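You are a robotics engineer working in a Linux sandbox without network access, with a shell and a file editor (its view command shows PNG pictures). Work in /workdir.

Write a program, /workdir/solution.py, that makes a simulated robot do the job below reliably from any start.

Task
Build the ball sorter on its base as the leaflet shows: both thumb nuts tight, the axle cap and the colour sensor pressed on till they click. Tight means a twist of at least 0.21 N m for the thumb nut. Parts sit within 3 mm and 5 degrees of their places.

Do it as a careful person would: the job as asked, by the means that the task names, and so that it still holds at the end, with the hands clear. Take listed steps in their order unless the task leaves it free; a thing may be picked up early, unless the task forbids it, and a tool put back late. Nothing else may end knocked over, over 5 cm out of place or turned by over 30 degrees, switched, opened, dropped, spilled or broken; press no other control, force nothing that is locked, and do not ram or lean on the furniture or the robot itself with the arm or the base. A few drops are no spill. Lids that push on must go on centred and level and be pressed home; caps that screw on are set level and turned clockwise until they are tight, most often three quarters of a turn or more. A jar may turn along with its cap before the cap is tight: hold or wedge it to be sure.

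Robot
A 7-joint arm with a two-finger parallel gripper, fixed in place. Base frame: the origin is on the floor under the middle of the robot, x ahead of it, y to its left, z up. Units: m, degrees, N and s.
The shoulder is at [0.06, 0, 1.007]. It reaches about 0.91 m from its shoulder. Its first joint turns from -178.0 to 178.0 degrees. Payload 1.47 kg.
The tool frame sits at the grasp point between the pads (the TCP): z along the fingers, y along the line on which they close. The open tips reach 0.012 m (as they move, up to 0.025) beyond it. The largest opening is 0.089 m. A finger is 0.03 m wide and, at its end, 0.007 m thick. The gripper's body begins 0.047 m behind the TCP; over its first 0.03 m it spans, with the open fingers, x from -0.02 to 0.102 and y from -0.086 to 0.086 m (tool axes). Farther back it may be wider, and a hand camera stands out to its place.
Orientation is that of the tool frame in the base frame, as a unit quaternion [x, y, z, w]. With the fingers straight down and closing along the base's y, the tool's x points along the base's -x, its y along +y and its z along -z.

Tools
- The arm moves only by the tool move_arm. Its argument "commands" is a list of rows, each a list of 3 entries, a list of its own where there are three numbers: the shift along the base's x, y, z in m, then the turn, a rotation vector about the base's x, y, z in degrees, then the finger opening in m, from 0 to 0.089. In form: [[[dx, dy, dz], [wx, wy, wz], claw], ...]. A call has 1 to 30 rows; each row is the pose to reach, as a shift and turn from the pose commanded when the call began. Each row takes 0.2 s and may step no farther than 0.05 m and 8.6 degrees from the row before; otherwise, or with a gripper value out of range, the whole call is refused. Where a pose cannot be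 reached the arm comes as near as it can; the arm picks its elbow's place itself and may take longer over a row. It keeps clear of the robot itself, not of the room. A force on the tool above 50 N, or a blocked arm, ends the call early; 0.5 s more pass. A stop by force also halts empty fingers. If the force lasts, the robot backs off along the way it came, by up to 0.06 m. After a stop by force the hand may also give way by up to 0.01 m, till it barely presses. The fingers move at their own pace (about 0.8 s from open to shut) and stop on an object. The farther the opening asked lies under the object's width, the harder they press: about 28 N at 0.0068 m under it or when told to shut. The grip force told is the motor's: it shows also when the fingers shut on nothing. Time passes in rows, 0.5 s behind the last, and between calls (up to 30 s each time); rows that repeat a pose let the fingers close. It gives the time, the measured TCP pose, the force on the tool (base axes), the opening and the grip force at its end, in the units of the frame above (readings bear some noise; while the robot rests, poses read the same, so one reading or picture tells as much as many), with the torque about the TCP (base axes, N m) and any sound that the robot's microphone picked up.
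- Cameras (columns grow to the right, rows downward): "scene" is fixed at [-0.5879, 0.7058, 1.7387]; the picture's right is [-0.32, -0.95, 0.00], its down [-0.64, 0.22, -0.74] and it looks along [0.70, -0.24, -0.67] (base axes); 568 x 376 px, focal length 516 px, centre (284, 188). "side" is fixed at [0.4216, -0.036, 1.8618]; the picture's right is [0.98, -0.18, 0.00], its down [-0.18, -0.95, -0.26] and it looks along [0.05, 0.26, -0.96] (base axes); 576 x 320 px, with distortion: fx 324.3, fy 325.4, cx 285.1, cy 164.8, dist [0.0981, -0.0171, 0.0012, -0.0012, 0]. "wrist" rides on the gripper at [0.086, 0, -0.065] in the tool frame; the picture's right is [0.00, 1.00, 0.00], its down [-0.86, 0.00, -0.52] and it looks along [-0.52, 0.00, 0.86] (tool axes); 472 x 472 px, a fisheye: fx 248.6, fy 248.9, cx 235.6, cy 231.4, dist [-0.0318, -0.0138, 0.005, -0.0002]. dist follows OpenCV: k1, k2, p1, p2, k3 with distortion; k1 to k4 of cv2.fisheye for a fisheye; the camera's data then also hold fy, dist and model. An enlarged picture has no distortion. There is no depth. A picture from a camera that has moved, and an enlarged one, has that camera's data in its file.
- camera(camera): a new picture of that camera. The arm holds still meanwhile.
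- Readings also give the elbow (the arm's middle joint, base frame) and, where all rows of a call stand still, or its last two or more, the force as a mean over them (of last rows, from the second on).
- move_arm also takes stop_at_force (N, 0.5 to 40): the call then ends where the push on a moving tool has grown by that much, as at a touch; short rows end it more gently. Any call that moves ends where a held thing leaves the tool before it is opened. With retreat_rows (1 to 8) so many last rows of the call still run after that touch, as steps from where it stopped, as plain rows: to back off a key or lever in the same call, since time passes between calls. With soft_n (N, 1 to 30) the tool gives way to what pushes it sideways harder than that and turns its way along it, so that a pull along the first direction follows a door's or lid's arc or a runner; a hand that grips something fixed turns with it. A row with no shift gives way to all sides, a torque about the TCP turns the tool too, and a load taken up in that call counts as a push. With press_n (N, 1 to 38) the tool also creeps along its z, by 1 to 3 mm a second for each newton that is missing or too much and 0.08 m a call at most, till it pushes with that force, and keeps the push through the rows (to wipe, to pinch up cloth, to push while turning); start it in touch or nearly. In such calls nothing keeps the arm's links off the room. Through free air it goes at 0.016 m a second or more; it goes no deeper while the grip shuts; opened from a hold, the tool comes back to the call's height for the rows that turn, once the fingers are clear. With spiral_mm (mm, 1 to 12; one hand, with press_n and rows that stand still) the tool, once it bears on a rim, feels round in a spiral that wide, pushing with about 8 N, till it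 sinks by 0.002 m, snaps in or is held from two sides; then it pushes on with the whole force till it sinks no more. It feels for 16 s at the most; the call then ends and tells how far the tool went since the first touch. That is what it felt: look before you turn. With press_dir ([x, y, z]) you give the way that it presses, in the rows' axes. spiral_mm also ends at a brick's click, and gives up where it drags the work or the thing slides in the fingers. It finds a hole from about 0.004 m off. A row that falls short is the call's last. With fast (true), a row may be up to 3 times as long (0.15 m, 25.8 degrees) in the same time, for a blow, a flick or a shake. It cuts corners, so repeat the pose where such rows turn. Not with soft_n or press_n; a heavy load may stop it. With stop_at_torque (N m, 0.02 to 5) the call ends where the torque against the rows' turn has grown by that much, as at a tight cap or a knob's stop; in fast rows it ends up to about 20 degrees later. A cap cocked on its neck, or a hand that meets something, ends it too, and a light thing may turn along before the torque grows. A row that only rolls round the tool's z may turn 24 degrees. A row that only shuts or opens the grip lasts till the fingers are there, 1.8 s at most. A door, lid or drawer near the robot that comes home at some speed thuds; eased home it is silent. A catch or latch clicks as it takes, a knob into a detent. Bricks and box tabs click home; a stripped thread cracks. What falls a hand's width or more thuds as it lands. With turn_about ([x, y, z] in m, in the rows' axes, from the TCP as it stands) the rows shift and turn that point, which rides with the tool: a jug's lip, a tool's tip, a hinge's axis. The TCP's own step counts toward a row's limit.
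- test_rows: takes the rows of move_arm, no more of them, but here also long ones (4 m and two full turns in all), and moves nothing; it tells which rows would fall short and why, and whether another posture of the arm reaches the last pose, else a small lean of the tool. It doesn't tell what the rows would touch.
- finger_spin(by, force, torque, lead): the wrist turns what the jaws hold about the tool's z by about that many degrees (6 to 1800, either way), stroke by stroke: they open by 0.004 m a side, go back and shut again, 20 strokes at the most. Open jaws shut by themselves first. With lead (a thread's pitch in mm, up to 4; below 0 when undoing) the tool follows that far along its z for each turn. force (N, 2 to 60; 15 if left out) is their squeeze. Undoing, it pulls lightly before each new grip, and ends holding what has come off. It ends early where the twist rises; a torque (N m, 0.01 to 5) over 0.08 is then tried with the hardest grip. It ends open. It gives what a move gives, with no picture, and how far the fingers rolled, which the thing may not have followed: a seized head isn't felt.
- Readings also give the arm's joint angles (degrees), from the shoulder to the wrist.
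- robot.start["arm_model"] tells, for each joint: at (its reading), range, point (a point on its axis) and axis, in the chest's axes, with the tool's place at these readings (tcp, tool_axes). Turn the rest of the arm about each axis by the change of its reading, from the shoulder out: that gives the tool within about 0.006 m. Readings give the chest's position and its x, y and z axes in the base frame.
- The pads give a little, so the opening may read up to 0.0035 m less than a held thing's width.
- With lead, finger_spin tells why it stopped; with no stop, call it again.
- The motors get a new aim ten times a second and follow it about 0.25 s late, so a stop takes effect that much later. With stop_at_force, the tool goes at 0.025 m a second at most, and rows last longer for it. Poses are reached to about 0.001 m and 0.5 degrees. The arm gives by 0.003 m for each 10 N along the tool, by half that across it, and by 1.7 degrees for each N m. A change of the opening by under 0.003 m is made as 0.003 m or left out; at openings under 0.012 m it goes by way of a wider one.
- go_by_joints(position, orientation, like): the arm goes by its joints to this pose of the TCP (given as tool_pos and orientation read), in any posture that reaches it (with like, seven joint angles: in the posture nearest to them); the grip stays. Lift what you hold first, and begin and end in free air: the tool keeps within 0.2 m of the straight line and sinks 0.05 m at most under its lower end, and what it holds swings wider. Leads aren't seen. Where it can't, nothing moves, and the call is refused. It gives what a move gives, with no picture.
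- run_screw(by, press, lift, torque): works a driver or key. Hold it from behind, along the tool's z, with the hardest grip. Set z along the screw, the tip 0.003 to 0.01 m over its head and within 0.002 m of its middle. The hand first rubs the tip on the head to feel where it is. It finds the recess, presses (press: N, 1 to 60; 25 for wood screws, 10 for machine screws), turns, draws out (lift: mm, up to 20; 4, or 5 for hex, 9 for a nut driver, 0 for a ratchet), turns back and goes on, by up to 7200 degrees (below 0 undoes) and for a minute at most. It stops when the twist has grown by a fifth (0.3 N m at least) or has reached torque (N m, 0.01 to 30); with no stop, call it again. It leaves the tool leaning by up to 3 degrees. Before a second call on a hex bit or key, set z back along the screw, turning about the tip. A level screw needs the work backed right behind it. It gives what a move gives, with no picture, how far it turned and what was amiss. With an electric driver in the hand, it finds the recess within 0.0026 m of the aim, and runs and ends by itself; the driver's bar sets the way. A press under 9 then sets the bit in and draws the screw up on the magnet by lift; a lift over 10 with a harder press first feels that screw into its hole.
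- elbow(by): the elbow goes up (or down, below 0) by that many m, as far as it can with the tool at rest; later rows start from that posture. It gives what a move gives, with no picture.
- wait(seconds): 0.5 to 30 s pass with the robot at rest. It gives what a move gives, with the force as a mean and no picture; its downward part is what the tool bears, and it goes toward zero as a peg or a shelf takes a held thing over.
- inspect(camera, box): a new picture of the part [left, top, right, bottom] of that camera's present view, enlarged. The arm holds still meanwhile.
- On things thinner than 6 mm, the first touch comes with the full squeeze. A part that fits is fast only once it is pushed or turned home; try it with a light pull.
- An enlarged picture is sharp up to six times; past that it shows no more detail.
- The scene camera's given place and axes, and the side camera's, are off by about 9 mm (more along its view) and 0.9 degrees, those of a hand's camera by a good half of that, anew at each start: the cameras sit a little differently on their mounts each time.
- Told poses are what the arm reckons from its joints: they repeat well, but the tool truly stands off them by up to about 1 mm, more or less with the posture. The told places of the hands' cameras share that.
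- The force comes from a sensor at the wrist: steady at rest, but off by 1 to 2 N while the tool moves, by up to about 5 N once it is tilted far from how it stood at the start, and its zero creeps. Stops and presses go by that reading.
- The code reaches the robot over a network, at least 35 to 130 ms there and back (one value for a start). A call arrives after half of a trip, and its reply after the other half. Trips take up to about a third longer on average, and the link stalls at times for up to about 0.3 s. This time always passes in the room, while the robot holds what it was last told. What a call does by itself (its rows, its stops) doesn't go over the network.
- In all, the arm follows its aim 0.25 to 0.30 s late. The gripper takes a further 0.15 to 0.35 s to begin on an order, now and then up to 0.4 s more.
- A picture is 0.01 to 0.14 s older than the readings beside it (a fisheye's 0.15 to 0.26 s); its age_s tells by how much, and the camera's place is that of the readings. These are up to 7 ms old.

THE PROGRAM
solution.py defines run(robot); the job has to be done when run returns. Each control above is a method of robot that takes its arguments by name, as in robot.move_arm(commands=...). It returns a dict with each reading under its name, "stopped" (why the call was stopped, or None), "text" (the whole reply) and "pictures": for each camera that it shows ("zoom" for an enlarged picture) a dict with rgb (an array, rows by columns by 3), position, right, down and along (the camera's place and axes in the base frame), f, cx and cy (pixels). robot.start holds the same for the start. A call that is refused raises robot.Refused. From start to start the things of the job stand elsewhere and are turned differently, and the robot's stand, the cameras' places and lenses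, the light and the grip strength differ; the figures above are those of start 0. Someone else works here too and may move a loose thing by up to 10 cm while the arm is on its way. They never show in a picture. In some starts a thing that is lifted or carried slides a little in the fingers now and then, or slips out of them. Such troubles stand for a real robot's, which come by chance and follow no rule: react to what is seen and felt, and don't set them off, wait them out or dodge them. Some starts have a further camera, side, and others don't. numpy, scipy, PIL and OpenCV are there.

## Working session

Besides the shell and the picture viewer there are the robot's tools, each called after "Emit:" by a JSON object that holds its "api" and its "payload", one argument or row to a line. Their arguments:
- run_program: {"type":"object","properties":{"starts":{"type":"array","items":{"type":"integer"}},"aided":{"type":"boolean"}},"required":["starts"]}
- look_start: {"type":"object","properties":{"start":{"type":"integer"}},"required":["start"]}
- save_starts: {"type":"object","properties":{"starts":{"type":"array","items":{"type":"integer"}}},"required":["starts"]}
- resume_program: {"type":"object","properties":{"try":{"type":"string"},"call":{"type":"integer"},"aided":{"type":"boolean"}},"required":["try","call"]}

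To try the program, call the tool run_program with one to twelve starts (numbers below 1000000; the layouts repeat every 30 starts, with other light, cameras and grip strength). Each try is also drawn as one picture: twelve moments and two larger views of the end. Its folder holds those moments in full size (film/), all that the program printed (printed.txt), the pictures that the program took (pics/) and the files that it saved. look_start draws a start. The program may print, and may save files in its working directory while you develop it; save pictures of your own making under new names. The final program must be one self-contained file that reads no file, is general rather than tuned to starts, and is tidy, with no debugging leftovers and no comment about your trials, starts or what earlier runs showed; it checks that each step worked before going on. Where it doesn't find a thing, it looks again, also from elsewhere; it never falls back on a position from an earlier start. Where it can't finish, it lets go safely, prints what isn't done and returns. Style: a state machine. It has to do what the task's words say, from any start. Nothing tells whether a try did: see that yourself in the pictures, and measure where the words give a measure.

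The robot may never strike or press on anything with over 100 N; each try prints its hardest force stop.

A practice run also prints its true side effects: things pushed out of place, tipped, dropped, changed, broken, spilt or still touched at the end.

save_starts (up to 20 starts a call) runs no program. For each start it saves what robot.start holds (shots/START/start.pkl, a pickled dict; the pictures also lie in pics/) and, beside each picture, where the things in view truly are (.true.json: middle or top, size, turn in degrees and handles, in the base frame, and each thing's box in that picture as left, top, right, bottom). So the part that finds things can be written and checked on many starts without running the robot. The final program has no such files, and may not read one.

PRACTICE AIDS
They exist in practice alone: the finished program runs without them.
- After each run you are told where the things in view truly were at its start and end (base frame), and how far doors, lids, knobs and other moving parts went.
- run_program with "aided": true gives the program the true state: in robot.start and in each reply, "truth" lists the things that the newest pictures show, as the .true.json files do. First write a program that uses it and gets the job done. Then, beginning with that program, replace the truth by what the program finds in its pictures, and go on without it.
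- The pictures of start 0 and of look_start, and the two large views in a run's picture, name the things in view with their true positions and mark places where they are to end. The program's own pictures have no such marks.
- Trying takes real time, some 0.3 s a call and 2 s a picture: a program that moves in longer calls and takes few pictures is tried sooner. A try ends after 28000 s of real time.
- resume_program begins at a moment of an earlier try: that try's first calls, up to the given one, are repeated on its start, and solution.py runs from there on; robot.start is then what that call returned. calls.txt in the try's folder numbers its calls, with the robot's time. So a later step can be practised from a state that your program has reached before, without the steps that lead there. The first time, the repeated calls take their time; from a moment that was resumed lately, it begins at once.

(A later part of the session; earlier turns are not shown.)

```bash
cd /workdir && cat dev/arm.py dev/sight.py
```

```text
from functools import cache
from geo import *

SHOULDER = np.array([0.06, 0.0, 1.007])
UPPER_ARM, FOREARM, FOREARM_KINK = 0.2977, 0.3512, 12.7
WRIST_OFFSET, HAND_LENGTH, WRIST_LIMIT = 0.076, 0.247, 165.0
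WIDE = 0.089


def bearing(point):
    return heading(np.asarray(point)[:2] - SHOULDER[:2])


def radius(point):
    return float(np.linalg.norm(np.asarray(point)[:2] - SHOULDER[:2]))


def polar(r, angle, z):
    return np.array([SHOULDER[0] + r * np.cos(np.radians(angle)), SHOULDER[1] + r * np.sin(np.radians(angle)), z])


def hand_pose(point, yaw, pitch=0.0):
    """The tool pointing down with its x axis heading along yaw, then leaned that way by pitch."""
    return pose(point, yaw) @ pose(turn=(180, 0, 0)) @ pose(turn=(0, pitch, 0))


def tip_length(opening):
    """How far the fingertips reach beyond the TCP; they swing forward as they close."""
    return np.sqrt(0.055 ** 2 - (opening / 2 - 0.009) ** 2) - 0.030


def wrist_turn(T):
    """How far the tool is rolled from the posture with its camera facing away from the shoulder."""
    return heading((T[:3, 3] - SHOULDER) @ T[:3, :3])


def wrist_centre(T):
    turn = np.radians(wrist_turn(T))
    return apply(T, (-WRIST_OFFSET * np.cos(turn), -WRIST_OFFSET * np.sin(turn), -HAND_LENGTH))


def stretch(T):
    return float(np.linalg.norm(wrist_centre(T) - SHOULDER))


def wrist_bend(T):
    """How far the hand is bent down from the forearm's line; near zero the wrist is apt to flip over."""
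    line, distance = unit(wrist_centre(T) - SHOULDER), stretch(T)
    corner = slant((distance ** 2 + FOREARM ** 2 - UPPER_ARM ** 2) / (2 * distance * FOREARM))
    return slant(line @ T[:3, 2]) - corner - FOREARM_KINK


def reachable(T):
    return 0.16 < stretch(T) < 0.638 and abs(wrist_turn(T)) < WRIST_LIMIT


def easy(T):
    return reachable(T) and stretch(T) < 0.625 and wrist_bend(T) > 12 and radius(wrist_centre(T)) > 0.15


def hand_boxes(opening):
    """The gripper, its camera and the wrist as boxes (low corner, high corner; mm) in the tool frame."""
    w, t = opening / 2 / MM, tip_length(opening) / MM
    finger = [((-16, w, t - 41), (16, w + 7, t)), ((-9, w + 6, t - 41), (9, w + 14, t - 8)),
              ((-15, w + 2, -52), (15, w + 19, t - 40)), ((-8, w + 15, -90), (8, w + 43, t - 58))]
    mirrored = [((lo[0], -hi[1], lo[2]), (hi[0], -lo[1], hi[2])) for lo, hi in finger]
    body = [((-25, -54, -85), (25, 54, -48)), ((-31, -54, -115), (31, 54, -85)), ((-46, -54, -280), (46, 54, -115)),
            ((72, -16, -104), (112, 16, -60)), ((35, -7, -135), (85, 7, -88)), ((-62, -36, -128), (-34, 36, -82))]
    return np.array(finger + mirrored + body, float)


def box_shape(low, high):
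    return block(*(high - low)[:2], low[2], high[2]).at(*(high + low)[:2] / 2)


def hand_triangles(T, opening):
    """What of the gripper can stand in its camera's view."""
    return np.vstack([box_shape(low - (1.5, 1.5, 0), high + 1.5).triangles(T) for low, high in hand_boxes(opening)[:9]])


@cache
def hand_cloud(opening):
    boxes = hand_boxes(opening)
    return np.vstack([box_shape(*box).cloud(0.003) for box in boxes[:8]]
                     + [box_shape(low - 3, high + 3).cloud(0.008) for low, high in boxes[8:]])


def sweep(A, B, pull_in=0.0):
    """Poses from A to B, one row apart, swinging round the shoulder and never through the wrist's end stop."""
    def describe(T):
        axis = np.cross((0, 0, -1), T[:3, 2])
        lean = unit(axis) * np.degrees(np.arctan2(np.linalg.norm(axis), -T[2, 2]))
        angle = bearing(T[:3, 3])
        roll = wrap(heading(pose(turn=-lean)[:3, :3] @ T[:3, 0]) - angle - wrist_turn(T)) + wrist_turn(T)
        return np.r_[radius(T[:3, 3]), angle, T[2, 3], roll, pose(yaw=-angle)[:3, :3] @ lean]

    def build(v):
        return pose(polar(*v[:3]), v[1]) @ pose(turn=v[4:]) @ hand_pose((0, 0, 0), v[3])

    a, b = describe(A), describe(B)
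    d = b - a
    length = np.linalg.norm([abs(d[0]) + np.pi * pull_in, d[2], max(a[0], b[0]) * np.radians(d[1])])
    turn = np.hypot(d[1] + d[3], np.linalg.norm(d[4:]) + np.radians(abs(d[1])) * np.linalg.norm(a[4:]))
    n = int(max(length / 0.035, turn / 6.5)) + 1
    return [build(a + d * t - np.eye(7)[0] * pull_in * np.sin(np.pi * t)) for t in np.arange(1, n + 1) / n]


def blend(A, B, share):
    turn = Rotation.from_matrix(B[:3, :3] @ A[:3, :3].T).as_rotvec(degrees=True)
    return pose(A[:3, 3] + share * (B - A)[:3, 3], turn=share * turn) @ pose(-A[:3, 3]) @ A


def straight(A, B, step, turn=5.0):
    n = int(max(np.linalg.norm((B - A)[:3, 3]) / step, angle_of(inverse(A) @ B) / turn)) + 1
    return [blend(A, B, k / n) for k in range(1, n + 1)]


class Dropped(Exception):
    """The held part has left the fingers."""


class Arm:
    """Moves by absolute poses. `aim` is the pose last commanded, drawn a little toward the pose read."""

    def __init__(self, robot):
        self.robot = robot
        self.load, self.heard = None, ""
        self.note(robot.start)
        self.claw = min(self.opening, WIDE)

    def note(self, reply):
        """Takes in the readings of a reply and returns why the call was stopped, or None."""
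        self.reply = reply  #D
        unusual(reply)  #D
        self.pose = self.aim = pose(reply["tool_pos"])
        self.pose[:3, :3] = Rotation.from_quat(reply["orientation"]).as_matrix()
        self.opening, self.joints = reply["gripper_width"], reply["joint angles"]
        self.heard += str(reply.get("heard", ""))
        if self.load and (self.opening < self.load - 0.006 or "left the tool" in (reply["stopped"] or "")):
            self.load = None
            raise Dropped
        return reply["stopped"]

    def follow(self, poses, **options):
        """Runs through the poses; returns why it did not get to the last one, or None."""
        poses = [T for A, B in zip([self.aim] + poses, poses) for T in straight(A, B, 0.045, 8.0)]
        while poses:
            chunk, poses = poses[:30], poses[30:]
            if poses:
                chunk, poses = chunk[:-1] + chunk[-2:-1], chunk[-1:] + poses
            rows = [[(T - self.aim)[:3, 3].tolist(),
                     Rotation.from_matrix(T[:3, :3] @ self.aim[:3, :3].T).as_rotvec(degrees=True).tolist(), self.claw]
                    for T in chunk]
            stopped = self.note(self.robot.move_arm(commands=rows, **options))
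            if stopped or "press_n" in options:
                return stopped
            miss = inverse(chunk[-1]) @ self.pose
            if np.linalg.norm(miss[:3, 3]) > 0.008 or angle_of(miss) > 3:
                return "fell short"
            if np.linalg.norm(miss[:3, 3]) < 0.003:
                self.aim = blend(chunk[-1], self.pose, 0.25)
        return None

    def line(self, T, step=0.02, **options):
        return self.follow(straight(self.aim, T, step) + [T], **options)

    def rise(self, height, step=0.02):
        return self.line(raised(self.aim, height), step)

    def press(self, force, poses=None, **options):
        return self.follow(poses or [self.aim] * 8, press_n=force, press_dir=[0, 0, -1], **options)

    def grip(self, opening):
        self.load, self.claw = None, float(np.clip(opening, 0, WIDE))
        return self.follow([self.aim] * 2)

    def tangled(self):
        return abs(self.joints[2]) > 55 or abs(self.joints[4]) > 110

    def unwind(self):
        """Rises into free air and takes the plain posture, elbow up and wrist in mid range."""
        angle = bearing(self.pose[:3, 3])
        if self.pose[2, 3] < 0.94:
            self.rise(0.95 - self.pose[2, 3], 0.03)
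        high = self.pose.copy()
        high[:3, 3] = polar(0.42, angle, 1.12)
        self.line(high, 0.035)
        goal = hand_pose(high[:3, 3], angle)
        try:
            self.note(self.robot.go_by_joints(position=goal[:3, 3].tolist(),
                                              orientation=Rotation.from_matrix(goal[:3, :3]).as_quat().tolist(),
                                              like=[angle, -10, 0, 105, 0, 85, 0]))
        except self.robot.Refused:
            self.follow(sweep(self.pose, goal))
from geo import *
from arm import *

BINS = 8


def edge_maps(picture, shrink):
    """For each of eight directions, how clearly the picture has an edge that way near each pixel."""
    if shrink not in picture.maps:
        tone = cv2.resize(picture.tone, None, fx=1 / shrink, fy=1 / shrink, interpolation=cv2.INTER_AREA)
        grey = tone.mean(2, keepdims=True)
        tone = np.dstack([grey, tone - grey])
        gx, gy = cv2.Sobel(tone, -1, 1, 0) / 4, cv2.Sobel(tone, -1, 0, 1) / 4
        xx, xy, yy = (gx * gx).sum(2), (gx * gy).sum(2), (gy * gy).sum(2)
        power, direction = xx + yy, 0.5 * np.arctan2(2 * xy, xx - yy)
        maps = []
        for k in range(BINS):
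            response = power / (power + 0.06 ** 2) * np.cos(direction - k * np.pi / BINS) ** 8
            maps.append(cv2.GaussianBlur(cv2.dilate(response.astype(np.float32), np.ones((3, 3))), (0, 0), 0.8))
        picture.maps[shrink] = np.array(maps) - 0.5 * cv2.blur(np.mean(maps, axis=0), (9, 9))
    return picture.maps[shrink]


def search(picture, shape, guesses, span, grain=0.001, plane=(0, 0, 1)):
    """Slides the outline of each guessed pose up to `span` within a plane; returns (score, pose), best first."""
    middle = (shape.points.min(0) + shape.points.max(0)) / 2
    eye = picture.camera[:3, 3]
    pixel = np.linalg.norm(apply(guesses[0], middle) - eye) / picture.f
    shrink = int(np.clip(round(grain / pixel), 1, 6))
    reach = int(span / pixel / shrink) + 1
    maps = np.pad(edge_maps(picture, shrink), ((0, 0), (reach, reach), (reach, reach)))
    spacing = 2.0 * shrink if span < 0.005 else max(2.0 * shrink, np.ptp(shape.points, axis=0).max() / pixel / 28)
    found = []
    for T in guesses:
        _, _, uv, normal = picture.outline(shape, T, spacing)
        if len(uv) < 12:
            continue
        bins = np.round(np.arctan2(normal[:, 1], normal[:, 0]) / np.pi * BINS).astype(int) % BINS
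        total = np.zeros((2 * reach + 1,) * 2, np.float32)
        for (u, v), k in zip(((uv + 0.5) // shrink).astype(int).clip(0, picture.size // shrink - 1), bins):
            total += maps[k, v:v + 2 * reach + 1, u:u + 2 * reach + 1]
        row, column = np.unravel_index(total.argmax(), total.shape)
        centre = apply(T, middle)
        ray = picture.rays(picture.project(centre) + shrink * np.array([column - reach, row - reach]))
        shift = eye + ray * ((centre - eye) @ plane) / (ray @ plane) - centre
        found.append((total.max() / (len(uv) + 4), pose(shift) @ T))
    return sorted(found, key=lambda item: -item[0])


def small_move(x):
    """The pose for a shift in mm and a turn in degrees."""
    return pose(x[:3] * MM, turn=x[3:6])


def align(pictures, shape, placement, spread, reaches, first=None):
    """Fits a shape's edges to the pictures' edges.

    placement(x) gives the shape's pose and the cameras' poses for parameters x, expected within `spread` of zero.
    """
    spread = np.maximum(np.asarray(spread, float), 1e-4)
    x = np.zeros(len(spread)) if first is None else first
    for reach in reaches:
        T, cameras = placement(x)
        samples = []
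        for picture, camera in zip(pictures, cameras):
            picture.camera = camera
            edge, t, uv, normal = picture.outline(shape, T, 4)
            offset, weight = picture.match(uv, normal, reach)
            ends = shape.points[shape.edges[edge]]
            samples.append((ends[:, 0] + (ends[:, 1] - ends[:, 0]) * t[:, None], normal,
                            np.sum(uv * normal, axis=1) + offset, weight))

        def misses(y):
            body, eyes = placement(y)
            return np.concatenate([np.sum(p.pixels(apply(inverse(eye) @ body, points)) * normal, axis=1) - goal
                                   for p, eye, (points, normal, goal, _) in zip(pictures, eyes, samples)])

        miss = misses(x)
        jacobian = np.stack([(misses(x + 0.01 * e) - miss) / 0.01 if s > 1e-3 else 0 * miss
                             for e, s in zip(np.eye(len(x)), spread)], axis=1)
        trust, step = np.concatenate([s[3] for s in samples]), np.zeros(len(x))
        for scale in (1.0, 0.6, 0.4, 0.3, 0.25, 0.25):
            weight = 0.3 * trust / (1 + ((miss + jacobian @ step) / (reach * scale)) ** 2) ** 2
            step = -np.linalg.solve(jacobian.T @ (jacobian * weight[:, None]) + np.diag(spread ** -2),
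                                    jacobian.T @ (weight * miss) + x / spread ** 2)
        x = x + step
    for picture, camera in zip(pictures, placement(x)[1]):
        picture.camera = camera
    return x


def refine(pictures, shape, T, spread, reaches=(8, 5, 3, 3, 2), frame=None):
    """Improves a pose; `spread` is its doubt in mm and degrees along the axes of `frame`."""
    frame = pose(T[:3, 3]) if frame is None else frame
    cameras, local = [p.camera for p in pictures], inverse(frame) @ T
    x = align(pictures, shape, lambda y: (frame @ small_move(y) @ local, cameras), spread, reaches)
    return frame @ small_move(x) @ local


def support(picture, shape, T):
    """The share of a shape's visible outline that the picture bears out."""
    _, _, uv, normal = picture.outline(shape, T, 3)
    offset, weight = picture.match(uv, normal, 2)
    return float(np.sum(weight * np.exp(-(offset / 1.5) ** 2)) / (len(uv) + 10))


class Eye:
    """The hand camera."""

    def __init__(self, robot, arm):
        self.robot, self.arm = robot, arm
        if "wrist" not in robot.start["pictures"]: return  #D
        self.lens = robot.start["pictures"]["wrist"]
        self.mounts = [inverse(arm.pose) @ Picture(self.lens).told]
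        self.correction = np.eye(4)

    @property
    def told_mount(self):
        mount = np.median(self.mounts, axis=0)
        mount[:3, :3] = Rotation.from_matrix(np.array(self.mounts)[:, :3, :3]).mean().as_matrix()
        return mount

    @property
    def mount(self):
        return self.told_mount @ self.correction

    def stand(self, point, distance, yaw, pitch=0.0):
        """The tool pose from which the point lies on the camera's axis."""
        T = hand_pose((0, 0, 0), yaw, pitch)
        return pose(point - apply(T @ self.mount, (0, 0, distance))) @ T

    def vantage(self, point, distance, turn=0.0, slope=0.0):
        """A tool pose within easy reach from which the camera looks at the point, about `slope` off the plumb line."""
        plumb = np.degrees(np.arctan2(-self.mount[0, 2], self.mount[2, 2]))
        poses = [self.stand(point, distance, bearing(point) + turn, plumb - slope + lean)
                 for lean in sorted(range(-50, 36, 5), key=abs)]
        return next((T for T in poses if easy(T)), min(poses, key=stretch))

    def look(self, point, half):
        """An enlarged picture that spans `half` to either side of the point."""
        local = apply(inverse(self.arm.pose @ self.mount), point)
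        depth = max(local[2], 0.03)
        corners = (local[:2] + half * np.array([(-1, -1), (-1, 1), (1, -1), (1, 1)])) / depth
        lens = self.lens
        matrix = np.array([[lens["f"], 0, lens["cx"]], [0, lens["fy"], lens["cy"]], [0, 0, 1.0]])
        uv = cv2.fisheye.distortPoints(corners[None], matrix, np.asarray(lens["dist"], float))[0]
        size = np.array(lens["rgb"].shape[1::-1])
        box = np.r_[np.clip(uv.min(0), 0, size - 40), np.clip(uv.max(0), 40, size)]
        reply = self.robot.inspect(camera="wrist", box=box.round().astype(int).tolist())
        picture = Picture(reply["pictures"]["zoom"])
        picture.truth = reply.get("truth")  #D
        if len(self.mounts) < 30:
            self.mounts.append(inverse(self.arm.pose) @ picture.told)
        picture.camera = picture.told @ self.correction
        picture.tool = picture.told @ inverse(self.told_mount)
        picture.blockers = [hand_triangles(picture.tool, self.arm.opening)]
        return picture

    def calibrate(self, pictures, shape, T, height_doubt):
        """Finds how the camera really sits, and the pose of the shape that all pictures show."""
        def placement(x):
            correction = self.correction @ small_move(x[6:12])
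            return (T @ small_move(x[:6]),
                    [pose(x[12 + 3 * k:15 + 3 * k] * MM) @ p.told @ correction for k, p in enumerate(pictures)])

        def misses(scaled):
            body, cameras = placement(scaled * spread)
            return np.concatenate([scaled] + [(p.pixels(apply(inverse(camera) @ body, marks)) - uv).ravel()
                                              for p, camera, uv in zip(pictures, cameras, seen)])

        marks, seen = shape.points[:8], []
        for p in pictures:
            p.camera = p.told @ self.correction
            alone = refine([p], shape, search(p, shape, [T], 0.035, 0.0015)[0][1], (5, 5, 10, 1, 1, 2))
            seen.append(p.project(apply(alone, marks)))
        spread = np.r_[10, 10, height_doubt, 0, 0, 5, 6, 6, 6, 1, 1, 1, np.full(3 * len(pictures), 0.3)]
        first = least_squares(misses, np.zeros(len(spread)), loss="soft_l1").x * spread
        x = align(pictures, shape, placement, spread, (4, 3, 3, 2), first)
        T = placement(x)[0]
        self.correction = self.correction @ small_move(x[6:12])
        return T
```

```bash
cd /workdir && cat dev/find.py dev/room.py
```

```text
from sight import *
from kit import *

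HUES = {"yellow": (9, 60), "orange": (-13, 9), "red": (-60, -13), "green": (80, 135), "teal": (135, 168), "blue": (168, 240)}
FOUND = 0.25


def tint(rgb):
    """Warmth, greenness and brightness; the first two hardly change with light and shade."""
    red, green, blue = np.moveaxis(np.log(rgb + np.float32(8)), -1, 0)
    return np.stack([red - blue, green - (red + blue) / 2, (red + green + blue) / 3], axis=-1)


class Palette:
    """Sorts pixels by colour, with the bare base as grey and the table round it as the background."""

    def __init__(self, pictures, base):
        grid = np.mgrid[-0.2:0.2:0.004, -0.2:0.12:0.004].reshape(2, -1).T
        beyond = np.max(np.abs(grid - (0, -0.042)) - (0.128, 0.112), axis=1)
        colours, places = [], []
        for p in pictures:
            uv = p.project(apply(base, np.c_[grid, np.where(beyond < 0, 0, -BASE_HEIGHT)])).round().astype(int)
            inside = ((uv >= 0) & (uv < p.size)).all(1)
            colours.append(p.rgb[uv[inside, 1], uv[inside, 0]])
            places.append(beyond[inside])
        colours, places = np.vstack(colours), np.concatenate(places)
        self.grey = np.median(tint(colours[(places < -0.008) & (colours.max(1) < 235)]), axis=0)
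        self.table = np.median(tint(colours[places > 0.012]), axis=0)

    def masks(self, picture):
        if "colours" not in picture.maps:
            shade = tint(cv2.GaussianBlur(picture.rgb.astype(np.float32), (0, 0), 1.0))
            warm, green = np.moveaxis(shade[..., :2] - self.grey[:2], -1, 0)
            vivid, hue = np.hypot(warm, green) > 0.3, wrap(np.degrees(np.arctan2(green, warm)) - 90) + 90
            table = np.linalg.norm(shade[..., :2] - self.table[:2], axis=-1) < 0.085
            light = shade[..., 2] - (np.median(shade[table, 2]) if table.any() else self.table[2])
            masks = {name: vivid & (hue >= low) & (hue < high) for name, (low, high) in HUES.items()}
            plain = ~vivid & ~table
            masks.update(table=table, grey=plain, white=plain & (light > 0),
                         black=(plain & (light < 0.25)) | (~vivid & (light < -0.8)), mixed=plain | masks["yellow"])
            picture.maps["colours"] = masks
        return picture.maps["colours"]


def silhouette(picture, triangles):
    mask = np.zeros(picture.rgb.shape[:2], np.uint8)
    local = apply(inverse(picture.camera), triangles)
    front = np.sum(np.cross(local[:, 1] - local[:, 0], local[:, 2] - local[:, 0]) * local[:, 0], axis=1) < 0
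    for corners in picture.pixels(local[front & (local[..., 2].min(1) > 0.005)]).clip(-9000, 9000):
        cv2.fillConvexPoly(mask, (corners * 16).astype(np.int32), 1, shift=4)
    return mask.view(bool)


def grown(mask, pixels):
    side = 2 * max(int(round(pixels)), 1) + 1
    return cv2.dilate(mask.view(np.uint8), np.ones((side, side), np.uint8)).view(bool)


def pixel_size(picture, point):
    return max(apply(inverse(picture.camera), point)[2], 0.03) / picture.f


def screened(picture):
    """The pixels taken up by the hand and by other known things that stand in the way."""
    if picture.maps.get("blockers") is not picture.blockers:
        picture.maps.update(blockers=picture.blockers, screened=silhouette(picture, np.vstack(picture.blockers)))
    return picture.maps["screened"]


def rate(picture, palette, kind, T, scenery):
    """How well a picture bears out a part at T (0 to 1); None where too little of it is in view."""
    uv = picture.project(apply(T, kind.shape.points))
    if np.mean(((uv > 2) & (uv < picture.size - 3)).all(1)) < (0.5 if kind is DECK else 0.9):
        return None
    triangles = kind.rough.triangles(T)
    upward = unit(np.cross(triangles[:, 1] - triangles[:, 0], triangles[:, 2] - triangles[:, 0]))[:, 2] > 0.3
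    body, top = silhouette(picture, triangles), silhouette(picture, triangles[upward])
    if not top.any() or screened(picture)[body].mean() > 0.25:
        return None
    pixel = pixel_size(picture, T[:3, 3])
    mask = palette.masks(picture)[kind.colour]
    around = grown(body, 0.006 / pixel) & ~grown(body, 0.002 / pixel) & ~screened(picture) & ~scenery
    fill, spill = mask[top & ~screened(picture)].mean(), mask[around].sum() / (around.sum() + 1)
    return support(picture, detail(picture, kind, T), T) * fill * (1 - spill) ** 2


def blobs(picture, mask, table, kind, z):
    """Spots where a patch of about the part's size stands out in the mask, with bare table near."""
    pixel = pixel_size(picture, picture.on_plane(picture.size / 2, z))
    half = np.sqrt(kind.size[0] * kind.size[1]) / 2 / pixel
    shrink = max(half / 4, 1.0)
    small = cv2.resize(np.dstack([mask, table]).astype(np.float32), None, fx=1 / shrink, fy=1 / shrink,
                       interpolation=cv2.INTER_AREA)
    inner, outer = (cv2.GaussianBlur(small, (0, 0), k * half / shrink, borderType=cv2.BORDER_CONSTANT) for k in (0.7, 1.6))
    response = (inner - outer)[..., 0]
    peaks = np.argwhere((response > 0.2) & (response >= cv2.dilate(response, np.ones((7, 7)))) & (outer[..., 1] > 0.15))
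    return [picture.on_plane((peak[::-1] + 0.5) * shrink - 0.5, z) for peak in peaks]


def turnings(kind, rest, point):
    """The part in the resting pose `rest` with its middle over the point, in every heading that looks different."""
    period = 360 if rest[2, 2] ** 2 < 0.99 else 0 if kind.round else kind.period
    turned = [pose(yaw=yaw) @ rest for yaw in np.arange(0, period or 1, np.clip(0.55 / kind.size.max(), 4, 15))]
    return [pose(np.r_[(point - apply(T, kind.middle))[:2], 0]) @ T for T in turned]


def fit_near(picture, kind, point, rest):
    """The best fits of a part that lies in the resting pose `rest` with its middle near the point."""
    length = kind.size.max()
    found = search(picture, kind.rough, turnings(kind, rest, point), 0.01 + 0.25 * length, 0.0007 + length / 130)
    return [refit([picture], kind, T, kind is DECK) for score, T in found[:3] if score > max(0.25, 0.85 * found[0][0])]


def detail(picture, kind, T):
    """The part's shape as finely as the picture can show it."""
    return kind.shape if pixel_size(picture, T[:3, 3]) < 0.0005 else kind.rough


def polish(pictures, kind, T, doubt, frame, reaches=(4, 3, 2)):
    """Refines a part's pose; a gear is first turned to match its teeth."""
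    sharpest = min(pictures, key=lambda picture: pixel_size(picture, T[:3, 3]))
    shape = detail(sharpest, kind, T)
    if shape is not kind.rough:
        turned = [T @ pose(yaw=kind.period * k / 5) for k in range(-2, 3)]
        T = search(sharpest, shape, turned, 0.0015, 0.0003, frame[:3, 2])[0][1]
    return refine(pictures, shape, T, doubt, reaches, frame)


def refit(pictures, kind, T, free=False):
    """Improves the pose of a loose part; unless it is `free`, it keeps its height and its slant."""
    doubt = (4, 4, 6, 4, 4, 4) if free else (3, 3, 0, 0, 0, 6 if kind.period or T[2, 2] ** 2 < 0.99 else 0)
    return polish(pictures, kind, T, doubt, pose(apply(T, kind.middle)))


def nudge(picture, kind, T, span=0.004):
    """Finds a part that should lie within `span` of T."""
    found = search(picture, kind.rough, [T], span, 0.0005)
    return refit([picture], kind, found[0][1]) if found else T
from itertools import product
from find import *

STAND_HEIGHT = 0.014
WORK_AREA = (0.5, 0.17)


class Relief:
    """The height of everything on the table, on a grid of 1 mm; each thing counts as `margin` wider than it is."""
    SIZE = 1700

    def __init__(self, centre, floor, clouds):
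        self.origin = centre[:2] - self.SIZE / 2 * MM
        self.heights = {0: np.full(self.SIZE ** 2, floor, np.float32)}
        self.distances = None
        for cloud in clouds:
            np.maximum.at(self.heights[0], self.cells(cloud), cloud[:, 2].astype(np.float32))

    def cells(self, points):
        return ((points[:, :2] - self.origin) / MM).astype(int).clip(0, self.SIZE - 1) @ (self.SIZE, 1)

    def levels(self, point, half):
        """The one or two heights that prevail round the point."""
        patch = np.mgrid[-half:half:0.004, -half:half:0.004].reshape(2, -1).T + point[:2]
        low, high = np.quantile(self.tops(1)[self.cells(patch)], (0.15, 0.75))
        return (low, high) if high - low > 0.014 else ((low + high) / 2,)

    def room(self, point):
        """How far the point is from anything that stands on the table."""
        if self.distances is None:
            bare = (self.heights[0] <= self.heights[0].min()).reshape(self.SIZE, -1)
            self.distances = cv2.distanceTransform(bare.view(np.uint8), cv2.DIST_L2, 3).ravel() * MM
        return self.distances[self.cells(point[None])[0]]

    def tops(self, margin):
        if margin not in self.heights:
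            reach = cv2.getStructuringElement(cv2.MORPH_ELLIPSE if margin > 1 else cv2.MORPH_RECT, (2 * margin + 1,) * 2)
            self.heights[margin] = cv2.dilate(self.heights[0].reshape(self.SIZE, -1), reach).ravel()
        return self.heights[margin]

    def gap(self, points, margin):
        """How far the points could sink before any of them comes within `margin` mm of the side of a thing, or on top."""
        return float(np.min(points[:, 2] - self.tops(margin)[self.cells(points)]))


@dataclass(eq=False)
class Sighting:
    """A loose part; it is `free` where it lies on something other than the table, at any height and slant."""
    kind: Kind
    pose: np.ndarray
    score: float = 0.0
    free: bool = False

    @property
    def middle(self):
        return apply(self.pose, self.kind.middle)

    @property
    def upright(self):
        return self.pose[2, 2] > 0.94

    def overlaps(self, other):
        return np.linalg.norm((self.middle - other.middle)[:2]) < 0.35 * (self.kind.size[:2].min() + other.kind.size[:2].min())


class Room:
    """What is known of the table: the base with the parts fitted so far, the leaflet and the loose parts.

    A spot is a place where something lies; it lists the parts that this may be, the likeliest first.
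    Parts stand upright, unless their kind is among the `upset`.
    """

    def __init__(self, base, palette):
        self.base, self.palette = base, palette
        self.table = base[2, 3] - BASE_HEIGHT
        self.leaflet = None
        self.fitted = {}
        self.spots, self.upset = [], set()
        self.stand = np.zeros((0, 3))

    def wanted(self):
        return [step.kind for step in STEPS if step not in self.fitted]

    def place(self, step):
        carrier = next((T for other, T in self.fitted.items() if other.kind is step.carrier), np.eye(4))
        place = carrier @ step.place
        if step.kind is SMALL_GEAR:
            large = next(T for other, T in self.fitted.items() if other.kind is LARGE_GEAR)
            tooth = wrap(heading(large[:, 0]) - 90, LARGE_GEAR.period) / LARGE_GEAR.period
            place = pose(place[:3, 3], (0.5 - tooth) * SMALL_GEAR.period - 90)
        return self.base @ place

    def assembly(self):
        return sum((step.kind.rough.moved(T) for step, T in self.fitted.items()), BASE)

    def fixtures(self):
        leaflet = [] if self.leaflet is None else [(LEAFLET, self.leaflet)]
        return [(BASE, self.base)] + leaflet + [(step.kind.rough, self.base @ T) for step, T in self.fitted.items()]

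    def relief(self, without=None, plus=()):
        sightings = [s for spot in self.spots if without not in spot for s in spot if s.score > 0.8 * spot[0].score]
        things = self.fixtures() + [(s.kind.shape, s.pose) for s in sightings + list(plus)]
        return Relief(self.base[:3, 3], self.table, [apply(T, shape.cloud()) for shape, T in things] + [self.stand])

    def scenery(self, picture):
        return grown(silhouette(picture, np.vstack([shape.triangles(T) for shape, T in self.fixtures()])), 2)

    def judge(self, pictures, scenery, kind, T, free):
        """Fits a guess to all pictures that show it; its score is None where none does."""
        scores = [rate(p, self.palette, kind, T, known) for p, known in zip(pictures, scenery)]
        views = [p for p, score in zip(pictures, scores) if score is not None]
        if len(views) > 1:
            T = refit(views, kind, T, free)
            scores = [rate(p, self.palette, kind, T, known) for p, known in zip(pictures, scenery)]
        scores = [score for score in scores if score is not None]
        return Sighting(kind, T, np.mean(scores) if scores else None, free)

    def observe(self, pictures):
        """Brings the spots that the pictures show up to date."""
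        scenery = [self.scenery(p) for p in pictures]
        unseen, sightings = [], []
        for spot in self.spots:
            again = [self.judge(pictures, scenery, s.kind, s.pose, s.free) for s in spot]
            if again[0].score is None:
                unseen.append(spot)
            else:
                sightings += again
        for picture, known in zip(pictures, scenery):
            masks, clear = self.palette.masks(picture), ~known & ~grown(screened(picture), 3)
            for kind in dict.fromkeys(self.wanted()):
                for rest in kind.rests if kind in self.upset else kind.rests[:1]:
                    rest = raised(rest, self.table + (STAND_HEIGHT / 2 if kind is DECK else 0))
                    level = np.quantile(apply(rest, kind.shape.points)[:, 2], (0, 1)) @ (0.3, 0.7)
                    for point in blobs(picture, masks[kind.colour] & clear, masks["table"], kind, level):
                        sightings += [self.judge(pictures, scenery, kind, T, kind is DECK)
                                      for T in fit_near(picture, kind, point, rest)
                                      if (rate(picture, self.palette, kind, T, known) or 0) > FOUND / 2]
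        self.spots = unseen
        self.record(sightings)

    def record(self, sightings):
        fresh = []
        for s in sorted((s for s in sightings if (s.score or 0) > FOUND * 0.7), key=lambda s: -s.score):
            spot = next((spot for spot in fresh if spot[0].overlaps(s)), None)
            if spot is None:
                fresh.append([s])
            elif all(other.kind is not s.kind for other in spot) and s.score > 0.6 * spot[0].score:
                spot.append(s)
        self.spots = fresh + [spot for spot in self.spots if not any(spot[0].overlaps(new[0]) for new in fresh)]

    def hunt(self, pictures, kind, point, seat):
        """Looks by its outline for a part that may have come down near the point on top of other things."""
        relief, cloud, top = self.relief(), kind.rough.cloud(0.004), pictures[0]
        found = []
        for offset in product((-0.06, 0, 0.06), (-0.06, 0, 0.06), (0,)):
            for level in relief.levels(point + offset, 0.035):
                for rest in kind.rests:
                    found += search(top, kind.rough, turnings(kind, raised(rest, level), point + offset), 0.035, 0.001)[:3]
        guesses = []
        for _, T in sorted(found, key=lambda item: -item[0]):
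            fresh = all(np.linalg.norm((T - G)[:3, 3]) > 0.008 or slant(T[:3, 2] @ G[:3, 2]) > 20 for G in guesses)
            if len(guesses) < 30 and fresh and abs(relief.gap(apply(T, cloud), 0)) < 0.02:
                guesses.append(T)
        scenery, sightings = [self.scenery(p) for p in pictures], []
        for T in guesses:
            ray = unit(apply(T, kind.middle) - top.camera[:3, 3])
            T = max((pose(ray * depth) @ T for depth in np.arange(-0.015, 0.0151, 0.0025)),
                    key=lambda T: sum(support(p, kind.rough, T) for p in pictures[1:]))
            sighting = self.judge(pictures, scenery, kind, refit(pictures, kind, T, True), True)
            if abs(relief.gap(apply(sighting.pose, cloud), 0)) < 0.005:
                sightings.append(sighting)
        sightings += [self.judge(pictures, scenery, kind, raised(seat, height), True) for height in np.arange(0, 0.025, 0.004)]
        best = max(sightings, key=lambda s: s.score or 0)
        if (best.score or 0) > FOUND * 1.3 and all(s.score < best.score for spot in self.spots for s in spot if s.overlaps(best)):
            self.record([best])

    def clearings(self, near):
        """Places on the table with room round them, the best first."""
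        relief, places = self.relief(), []
        for x, y in product(*(np.arange(-half, half + 0.001, 0.02) for half in WORK_AREA)):
            point = apply(self.base, (x, y, -BASE_HEIGHT))
            cost = 0.06 * np.linalg.norm(point - near) + max(abs(radius(point) - 0.48) - 0.08, 0)
            places.append((cost - min(relief.room(point), 0.12), point))
        return [point for _, point in sorted(places, key=lambda place: place[0])]

    def loose(self):
        """The sightings that best account for all parts not yet fitted."""
        kinds = self.wanted()
        table = [[next((s for s in spot if s.kind is kind and s.score > FOUND), None) for spot in self.spots] for kind in kinds]
        scores = np.array([[s.score if s else 0 for s in row] for row in table]).reshape(len(kinds), -1)
        return [table[i][j] for i, j in zip(*linear_sum_assignment(-scores)) if table[i][j]]

    def misses(self, kind, score=FOUND):
        return sum(s.kind is kind and s.score > score for s in self.loose()) < self.wanted().count(kind)

    def forget(self, sighting):
        self.spots = [spot for spot in self.spots if sighting not in spot]

    def trace_stand(self, pictures):
        """Notes the wooden bars that the deck plate lies on."""
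        parts = [s.kind.rough.triangles(s.pose) for spot in self.spots for s in spot]
        for picture in pictures:
            known = self.scenery(picture) | grown(silhouette(picture, np.vstack(parts + picture.blockers)), 4)
            wood = cv2.erode((self.palette.masks(picture)["orange"] & ~known).view(np.uint8), np.ones((3, 3), np.uint8))
            self.stand = np.vstack([self.stand, picture.on_plane(np.argwhere(wood)[:, ::-1], self.table + STAND_HEIGHT)])
```

```bash
cd /workdir && cat dev/plan.py dev/dbg.py dev/build.py dev/ed.py dev/show.py dev/offline.py; nproc; free -g
```

```text
from room import *

PICK_PLAY, RELEASE_PLAY = 0.010, 0.007
TIP_GAP = 0.001


@dataclass
class Grasp:
    """`tool` is the pose to close the fingers in, `held` the part's pose in the tool frame after that."""
    tool: np.ndarray
    held: np.ndarray
    width: float
    cost: float

    def resembles(self, other):
        change = inverse(self.tool) @ other.tool
        return angle_of(change) < 12 and np.linalg.norm(change[:3, 3]) < 0.012


def hand_cost(T, opening, tight, others):
    """What speaks against lowering the open hand to T; None if it can't be done."""
    hand = apply(T, hand_cloud(round(opening, 3)))
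    if tight.gap(hand, 1) < TIP_GAP * 0.9 or not (reachable(T) and reachable(raised(T, 0.04))) or wrist_bend(T) < -12:
        return None
    crowding = sum(cost for margin, cost in ((3, 3.0), (6, 1.0), (12, 0.3)) if others.gap(hand, margin) < 0)
    return crowding + (wrist_turn(T) / 150) ** 2 + max(stretch(T) - 0.61, 0) * 30 + max(12 - wrist_bend(T), 0) / 8


def cheapest(options):
    return min((option for option in options if option[0] is not None), key=lambda option: option[0], default=None)


def placing(kind, place, held, width, relief):
    """The best pose that a held part can take at its place, as (cost, pose); None if there is none."""
    turn = kind.period * round(15 / kind.period) if kind.toothed else kind.period or 15
    goals = [place @ pose(yaw=yaw) for yaw in np.arange(0, 360, turn)]
    return cheapest((hand_cost(goal @ inverse(held), width + RELEASE_PLAY, relief, relief), goal) for goal in goals)


def laying(kind, held, width):
    """How to let go of a held part so that it comes to rest as nearly upright as can be.

    Returns (cost, the tool's pose for a table at the origin), or None.
    """
    options = []
    for pitch in range(-32, 61, 4):
        tool = hand_pose((0, 0, 0), 0, pitch)
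        T = tool @ held
        footing = kind.footings[np.argmin(kind.footings @ T[2, :3])]
        tipping, foot = slant(-footing @ T[2, :3]), (kind.shape.points @ T[2, :3]).min() + T[2, 3]
        drop = max(foot + TIP_GAP + 0.0003 - (hand_cloud(round(width + RELEASE_PLAY, 3)) @ tool[2, :3]).min(), 0)
        if drop < 0.0045 and tipping < 20:
            cost = slant(-footing[2]) / 5 + tipping / 4 + drop / 0.002 + abs(pitch) / 30
            options.append((cost, pose(np.r_[-apply(T, kind.middle)[:2], drop - foot]) @ tool))
    return cheapest(options)


def grip_pose(grip, yaw, pitch, lift, back):
    """The tool's pose in the part's frame, `lift` mm short of the grip's far end and `back` mm short of its far side."""
    lean = np.sin(np.radians(pitch))
    inset = lift + 15 * abs(lean)
    tips = (12 * lean - back * np.sign(lean), 0, grip.low + inset if abs(pitch) <= 90 else grip.high - inset)
    return hand_pose(apply(pose((grip.x, grip.y, 0), yaw), tips) * MM, yaw, pitch) @ pose((0, 0, -tip_length(grip.width * MM)))


def bite(grip, local):
    """How many mm of the grip's middle line lie between the pads."""
    line = apply(inverse(local), [(grip.x * MM, grip.y * MM, z * MM) for z in np.arange(grip.low + 0.5, grip.high)])
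    return np.sum((np.abs(line[:, 0]) < 0.015) & (line[:, 2] < tip_length(grip.width * MM)))


def attitudes(part, grip):
    """The ways of the hand worth trying on a grip, as (yaw, pitch, roll, back) in the part's frame."""
    up = part.pose[2, :3]
    yaws = range(0, 360, 15) if grip.across is None else (grip.across - 90, grip.across + 90)
    if part.upright:
        rolls = (0,) if grip.across is None or part.kind is DECK else (0, -5, 5, -10, 10, -15, 15)
        return product(yaws, (0, 8, -8, 16, -16, 24, -24, 32, 40), rolls, (0,))
    if grip.across is None:
        yaws = yaws[::2] if up[2] < -0.97 else (heading(up), heading(-up))
    tools = ((yaw, pitch, up @ hand_pose((0, 0, 0), yaw, pitch)[:3, :3]) for yaw in yaws for pitch in range(-174, 180, 6))
    return [(yaw, pitch, 0, back) for yaw, pitch, (x, y, z) in tools for back in range(0, 16, 3)
            if abs(y) < 0.5 and z < -0.48 and x > -0.55]


def grasps(part, grips, ending, tight, others):
    """The ways to take a part, best first. ending(held, width) tells the cost of putting it down again, or None."""
    options, endings = [], {}
    for number, grip in enumerate(grips):
        width = grip.width * MM
        pads = pose((0, 0, tip_length(width) - 0.008))
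        for yaw, pitch, roll, back in attitudes(part, grip):
            for lift in range(0 if part.upright else -4, int((grip.high - grip.low) / 2) + 1, 2):
                local = grip_pose(grip, yaw, pitch, lift, back)
                tool = part.pose @ local @ about(pads, pose(turn=(roll, 0, 0)))
                cost = hand_cost(tool, width + PICK_PLAY, tight, others)
                if cost is None or bite(grip, local) < 4:
                    continue
                key = (number, 0 if part.kind.round else yaw, pitch, lift, back)
                if key not in endings:
                    endings[key] = ending(inverse(local), width)
                if endings[key]:
                    cost += endings[key][0] + grip.cost + slant(-tool[2, 2]) / 8 + abs(roll) / 3 + 20 / bite(grip, local)
                    options.append(Grasp(tool, inverse(local), width, cost + max(lift, 0) / 6))
                    break
    return sorted(options, key=lambda grasp: grasp.cost)


def route(A, B, cloud, relief, low):
    """A path from straight above A to straight above B that keeps the cloud (tool frame) clear of everything.

    With `low` it climbs as late and comes down as early as it can.
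    """
    options = []
    for pull_in in (0, 0.05, 0.1, 0.16, 0.24):
        path = [A] + sweep(A, B, pull_in)
        needed = np.array([T[2, 3] for T in path])
        if low:
            needed[1:-1] = needed.min()
        for k in range(len(path) - 1):
            for T in [path[k]] + straight(path[k], path[k + 1], 0.012):
                needed[k:k + 2] = np.maximum(needed[k:k + 2], T[2, 3] + 0.012 - relief.gap(apply(T, cloud), 12))
        k = np.arange(len(path))
        heights = np.max(needed - 0.02 * np.maximum(np.abs(k - k[:, None]) - 1, 0), axis=1)
        path = [raised(T, z - T[2, 3]) for T, z in zip(path, heights)]
        strain = max(max(stretch(T) - 0.635, 0.15 - radius(wrist_centre(T)), 0) for T in path)
        options.append((heights.max() + 0.6 * pull_in + 20 * strain, path))
        if not strain and heights.max() < max(A[2, 3], B[2, 3]) + 0.1:
            break
    return cheapest(options)[1]
import pickle, time, base64, zlib, re, os
RESUME = None
DEV = {}
_n = [0]
def log(job, *a):
    line = '%5.0f %s: ' % (job.arm.reply['time'], job.step.kind.name if job.step else '') + ' '.join(str(x) for x in a)
    open('log.txt', 'a').write(line + '\n')
def sound(r):
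    return [l for l in r['text'].split('\n') if re.search('sound|click|thud|crack|micro', l, re.I)]
def delta(A, B):
    D = inverse(A) @ B
    return '(%.1f %.1f %.1f | %.1f %.1f %.1f)' % (*(D[:3, 3] * 1000), *Rotation.from_matrix(D[:3, :3]).as_rotvec(degrees=True))
def keep(job, tag, pictures, items):
    os.makedirs('dbg', exist_ok=True)
    for p in pictures:
        name = 'dbg/%03d_%s_%s' % (_n[0], job.step.kind.name.replace(' ', '') if job.step else '', tag); _n[0] += 1
        im = (255 * (p.rgb / 255.) ** 0.7).astype(np.uint8)
        for shape, T in items:
            for u in p.outline(shape, T, 4)[2]: im[int(round(u[1])), int(round(u[0])):int(round(u[0])) + 2] = (255, 0, 255)
        cv2.imwrite(name + '.jpg', im[..., ::-1], [1, 92])
        d = {a: v for a, v in p.__dict__.items() if a not in ('tone', 'maps')}
        pickle.dump(dict(pic=d, poses=[T for _, T in items], held=job.held, opening=job.arm.opening, base=job.room.base if job.room else None), open(name + '.pkl', 'wb'))
def checkpoint(job):
    r = job.room; kinds = [s.kind for s in STEPS]
    S = dict(time=job.arm.reply['time'], base=r.base, table=r.table, leaflet=r.leaflet, stand=r.stand[::4].astype('f4'), pal=r.palette.__dict__, fitted={STEPS.index(s): T for s, T in r.fitted.items()},
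             spots=[[(kinds.index(s.kind), s.pose, s.score, s.free) for s in spot] for spot in r.spots], corr=job.eye.correction, mounts=job.eye.mounts, lens={k: v for k, v in job.eye.lens.items() if k != 'rgb'})
    pickle.dump(S, open('state%02d.pkl' % len(r.fitted), 'wb'))
def resume(job):
    if not RESUME: return None
    S = pickle.loads(zlib.decompress(base64.b64decode(RESUME))); pal = Palette.__new__(Palette); pal.__dict__.update(S['pal'])
    r = job.room = Room(S['base'], pal); r.table = S['table']; r.leaflet = S['leaflet']; r.stand = S['stand']; r.fitted = {STEPS[i]: T for i, T in S['fitted'].items()}
    r.spots = [[Sighting(STEPS[e[0]].kind, e[1], e[2], e[3] if len(e) > 3 else STEPS[e[0]].kind is DECK) for e in spot] for spot in S['spots']]
    job.eye.correction = S['corr']; job.eye.mounts = S['mounts']; job.eye.lens = dict(S['lens'], rgb=np.zeros((472, 472, 3)))
    return job.next_step

def unusual(r):
    std = ('time', 'tool_pos', 'orientation', 'wrist_force', 'mean force', 'ft_torque', 'gripper_', 'joint', 'elbow', 'chest', 'stopped in row', 'fingers rolled', 'strokes', 'truth', 'stopped: the held', 'stopped: the twist')
    L = [l for l in r.get('text', '').split('\n') if l.strip() and not l.startswith(std)]
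    if L: open('log.txt', 'a').write('%5.0f    ! %s\n' % (r['time'], ' / '.join(L)[:400]))

def true(job, picture, kind, T):
    try:
        th = picture.truth
        if not th: return ''
        if isinstance(th, dict): th = th.get('things') or sum((v if isinstance(v, list) else v.get('things', []) for v in th.values()), [])
        th = [t for t in th if t['name'].split()[-1] == kind.name.split()[-1] and ('gear' not in kind.name or t['name'] == kind.name)]
        if not th: return ''
        m = apply(T, kind.middle); t = min(th, key=lambda t: np.linalg.norm(t['centre'] - m))
        return 'TRUE d %s tilt %s' % (((t['centre'] - m) * 1000).round(1).tolist(), t['tilt'])
    except Exception as e:
        return 'TRUE? %r %s' % (e, str(picture.truth)[:200])
_toppled = set()
def topple_due(job):
    i = STEPS.index(job.step)
    return i in DEV.get('topple', ()) and i not in _toppled
def topple(job):
    i = STEPS.index(job.step); _toppled.add(i); rng = np.random.default_rng(int(job.arm.reply['time'] * 10))
    arm, room = job.arm, job.room
    if DEV.get('onbase'):
        point = room.place(job.step)[:3, 3] + np.r_[rng.uniform(-0.05, 0.05, 2), 0]
    else:
        point = room.clearings(arm.pose[:3, 3])[0]
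    T = hand_pose(point, bearing(point) + rng.choice([-90, 90]) + rng.uniform(-60, 60), rng.uniform(*DEV.get('lean', (45, 65)))) @ pose(turn=(rng.uniform(-15, 15), 0, 0))
    cloud = np.vstack([hand_cloud(0.06), apply(job.held, job.part.kind.rough.cloud(0.004))])
    T = raised(T, rng.uniform(*DEV.get('height', (0.015, 0.05))) - room.relief().gap(apply(T, cloud), 12))
    job.go(T); arm.grip(arm.opening + 0.02)
    raise Dropped
"""build.py [final] [resume RUN STEP]"""
import sys,re,base64,zlib,pickle
final='final' in sys.argv
mods=['geo','kit','arm','sight','find','room','plan','job']+([] if final else ['dbg'])
out=[]; imports=set()
for m in mods:
    s=open(f'/workdir/dev/{m}.py').read()
    if final: s=''.join(l for l in s.splitlines(True) if not l.rstrip().endswith('#D'))
    s=re.sub(r'^from (geo|kit|arm|sight|room|job|plan|find) import \*\n','',s,flags=re.M)
    if m!='dbg':
        imports|=set(re.findall(r'^(?:from \S+ )?import [^#\n]*$',s,flags=re.M)); s=re.sub(r'^(?:from \S+ )?import [^#\n]*\n','',s,flags=re.M)
    out.append(s.strip('\n'))
if {'from functools import cache','from functools import partial'}<=imports: imports-={'from functools import cache','from functools import partial'}; imports.add('from functools import cache, partial')
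std=sorted(i for i in imports if re.match(r'from (dataclasses|functools|itertools)',i)); third=sorted(imports-set(std),key=lambda i:(i.startswith('from'),i))
text=open('/workdir/dev/head.txt').read()+'\n'.join(std)+'\n\n'+'\n'.join(third)+'\n\n'+'\n\n\n'.join(out)+'\n'
dev=[a for a in sys.argv if a.startswith('{')]
if dev: text=text.replace('DEV = {}','DEV = '+dev[0])
if 'resume' in sys.argv:
    run,step=sys.argv[sys.argv.index('resume')+1:][:2]; raw=open(f'/workdir/runs/{run}/state{int(step):02d}.pkl','rb').read()
    text=text.replace('RESUME = None','RESUME = %r'%base64.b64encode(zlib.compress(raw)).decode())
    t=pickle.loads(raw)['time']; print('time',t); L=open(f'/workdir/runs/{run}/calls.txt').read().split('\n')
    print([l[:60] for l in L if any(abs(float(x)-t)<0.35 for x in re.findall(r'(\d+\.\d+) s',l)[:1])])
open('/workdir/solution.py','w').write(text)
def sub(f,*pairs):
    s=open(f'/workdir/dev/{f}.py').read()
    for a,b in zip(pairs[::2],pairs[1::2]):
        assert a in s,(f,a); s=s.replace(a,b)
    open(f'/workdir/dev/{f}.py','w').write(s)
def between(f,a,b,new):
    s=open(f'/workdir/dev/{f}.py').read(); i=s.index(a); j=s.index(b,i+1) if b else len(s)
    open(f'/workdir/dev/{f}.py','w').write(s[:i]+new+s[j:])
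import sys,glob,cv2,os
sys.path.insert(0,'/workdir/dev')
from mont import montage
run=sys.argv[1]; fs=[]
for pat in sys.argv[2].split(','): fs+=sorted(glob.glob(f'/workdir/runs/{run}/dbg/*{pat}*.jpg'))
fs=fs[:int(sys.argv[5]) if len(sys.argv)>5 else 12]
montage([cv2.imread(f)[...,::-1] for f in fs],int(sys.argv[3]) if len(sys.argv)>3 else 4,'/workdir/tmp/a.png',float(sys.argv[4]) if len(sys.argv)>4 else 0.7,[os.path.basename(f)[:-4] for f in fs],gain=False)
import sys,glob,pickle,time; sys.path.insert(0,'/workdir/dev')
from plan import *
from mont import montage
def room_of(run,step):
    S=pickle.load(open(f'/workdir/runs/{run}/state{step:02d}.pkl','rb')); pal=Palette.__new__(Palette); pal.__dict__.update(S['pal'])
    r=Room(S['base'],pal); r.table=S['table']; r.leaflet=S['leaflet']; r.stand=S['stand']; r.fitted={STEPS[i]:T for i,T in S['fitted'].items()}
    r.spots=[[Sighting(STEPS[e[0]].kind,e[1],e[2],e[3] if len(e)>3 else STEPS[e[0]].kind is DECK) for e in spot] for spot in S['spots']]
    return r
def pic(f):
    D=pickle.load(open(f,'rb')); p=Picture.__new__(Picture); p.__dict__.update(D['pic']); p.maps={}
    p.tone=cv2.GaussianBlur(np.log(p.rgb.astype(np.float32)+40),(0,0),0.9); p.info=D; p.name=f.split('/')[-1][:-4]
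    return p
def pics(run,pat): return [pic(f) for f in sorted(glob.glob(f'/workdir/runs/{run}/dbg/{pat}.pkl'))]
def delta(A,B):
    D=inverse(A)@B
    return '(%.1f %.1f %.1f | %.1f %.1f %.1f)'%(*(D[:3,3]*1000),*Rotation.from_matrix(D[:3,:3]).as_rotvec(degrees=True))
def draw(p,items):
    im=(255*(p.rgb/255.)**0.7).astype(np.uint8)
    for shape,T in items:
        for u in p.outline(shape,T,4)[2]: im[int(round(u[1])),int(round(u[0])):int(round(u[0]))+2]=(255,0,255)
    return im
def show(ims,cols=4,scale=0.7,names=None): montage(ims,cols,'/workdir/tmp/a.png',scale,names,gain=False)
2
               total        used        free      shared  buff/cache   available
Mem:               3           0           3           0           0           3
Swap:              0           0           0
```

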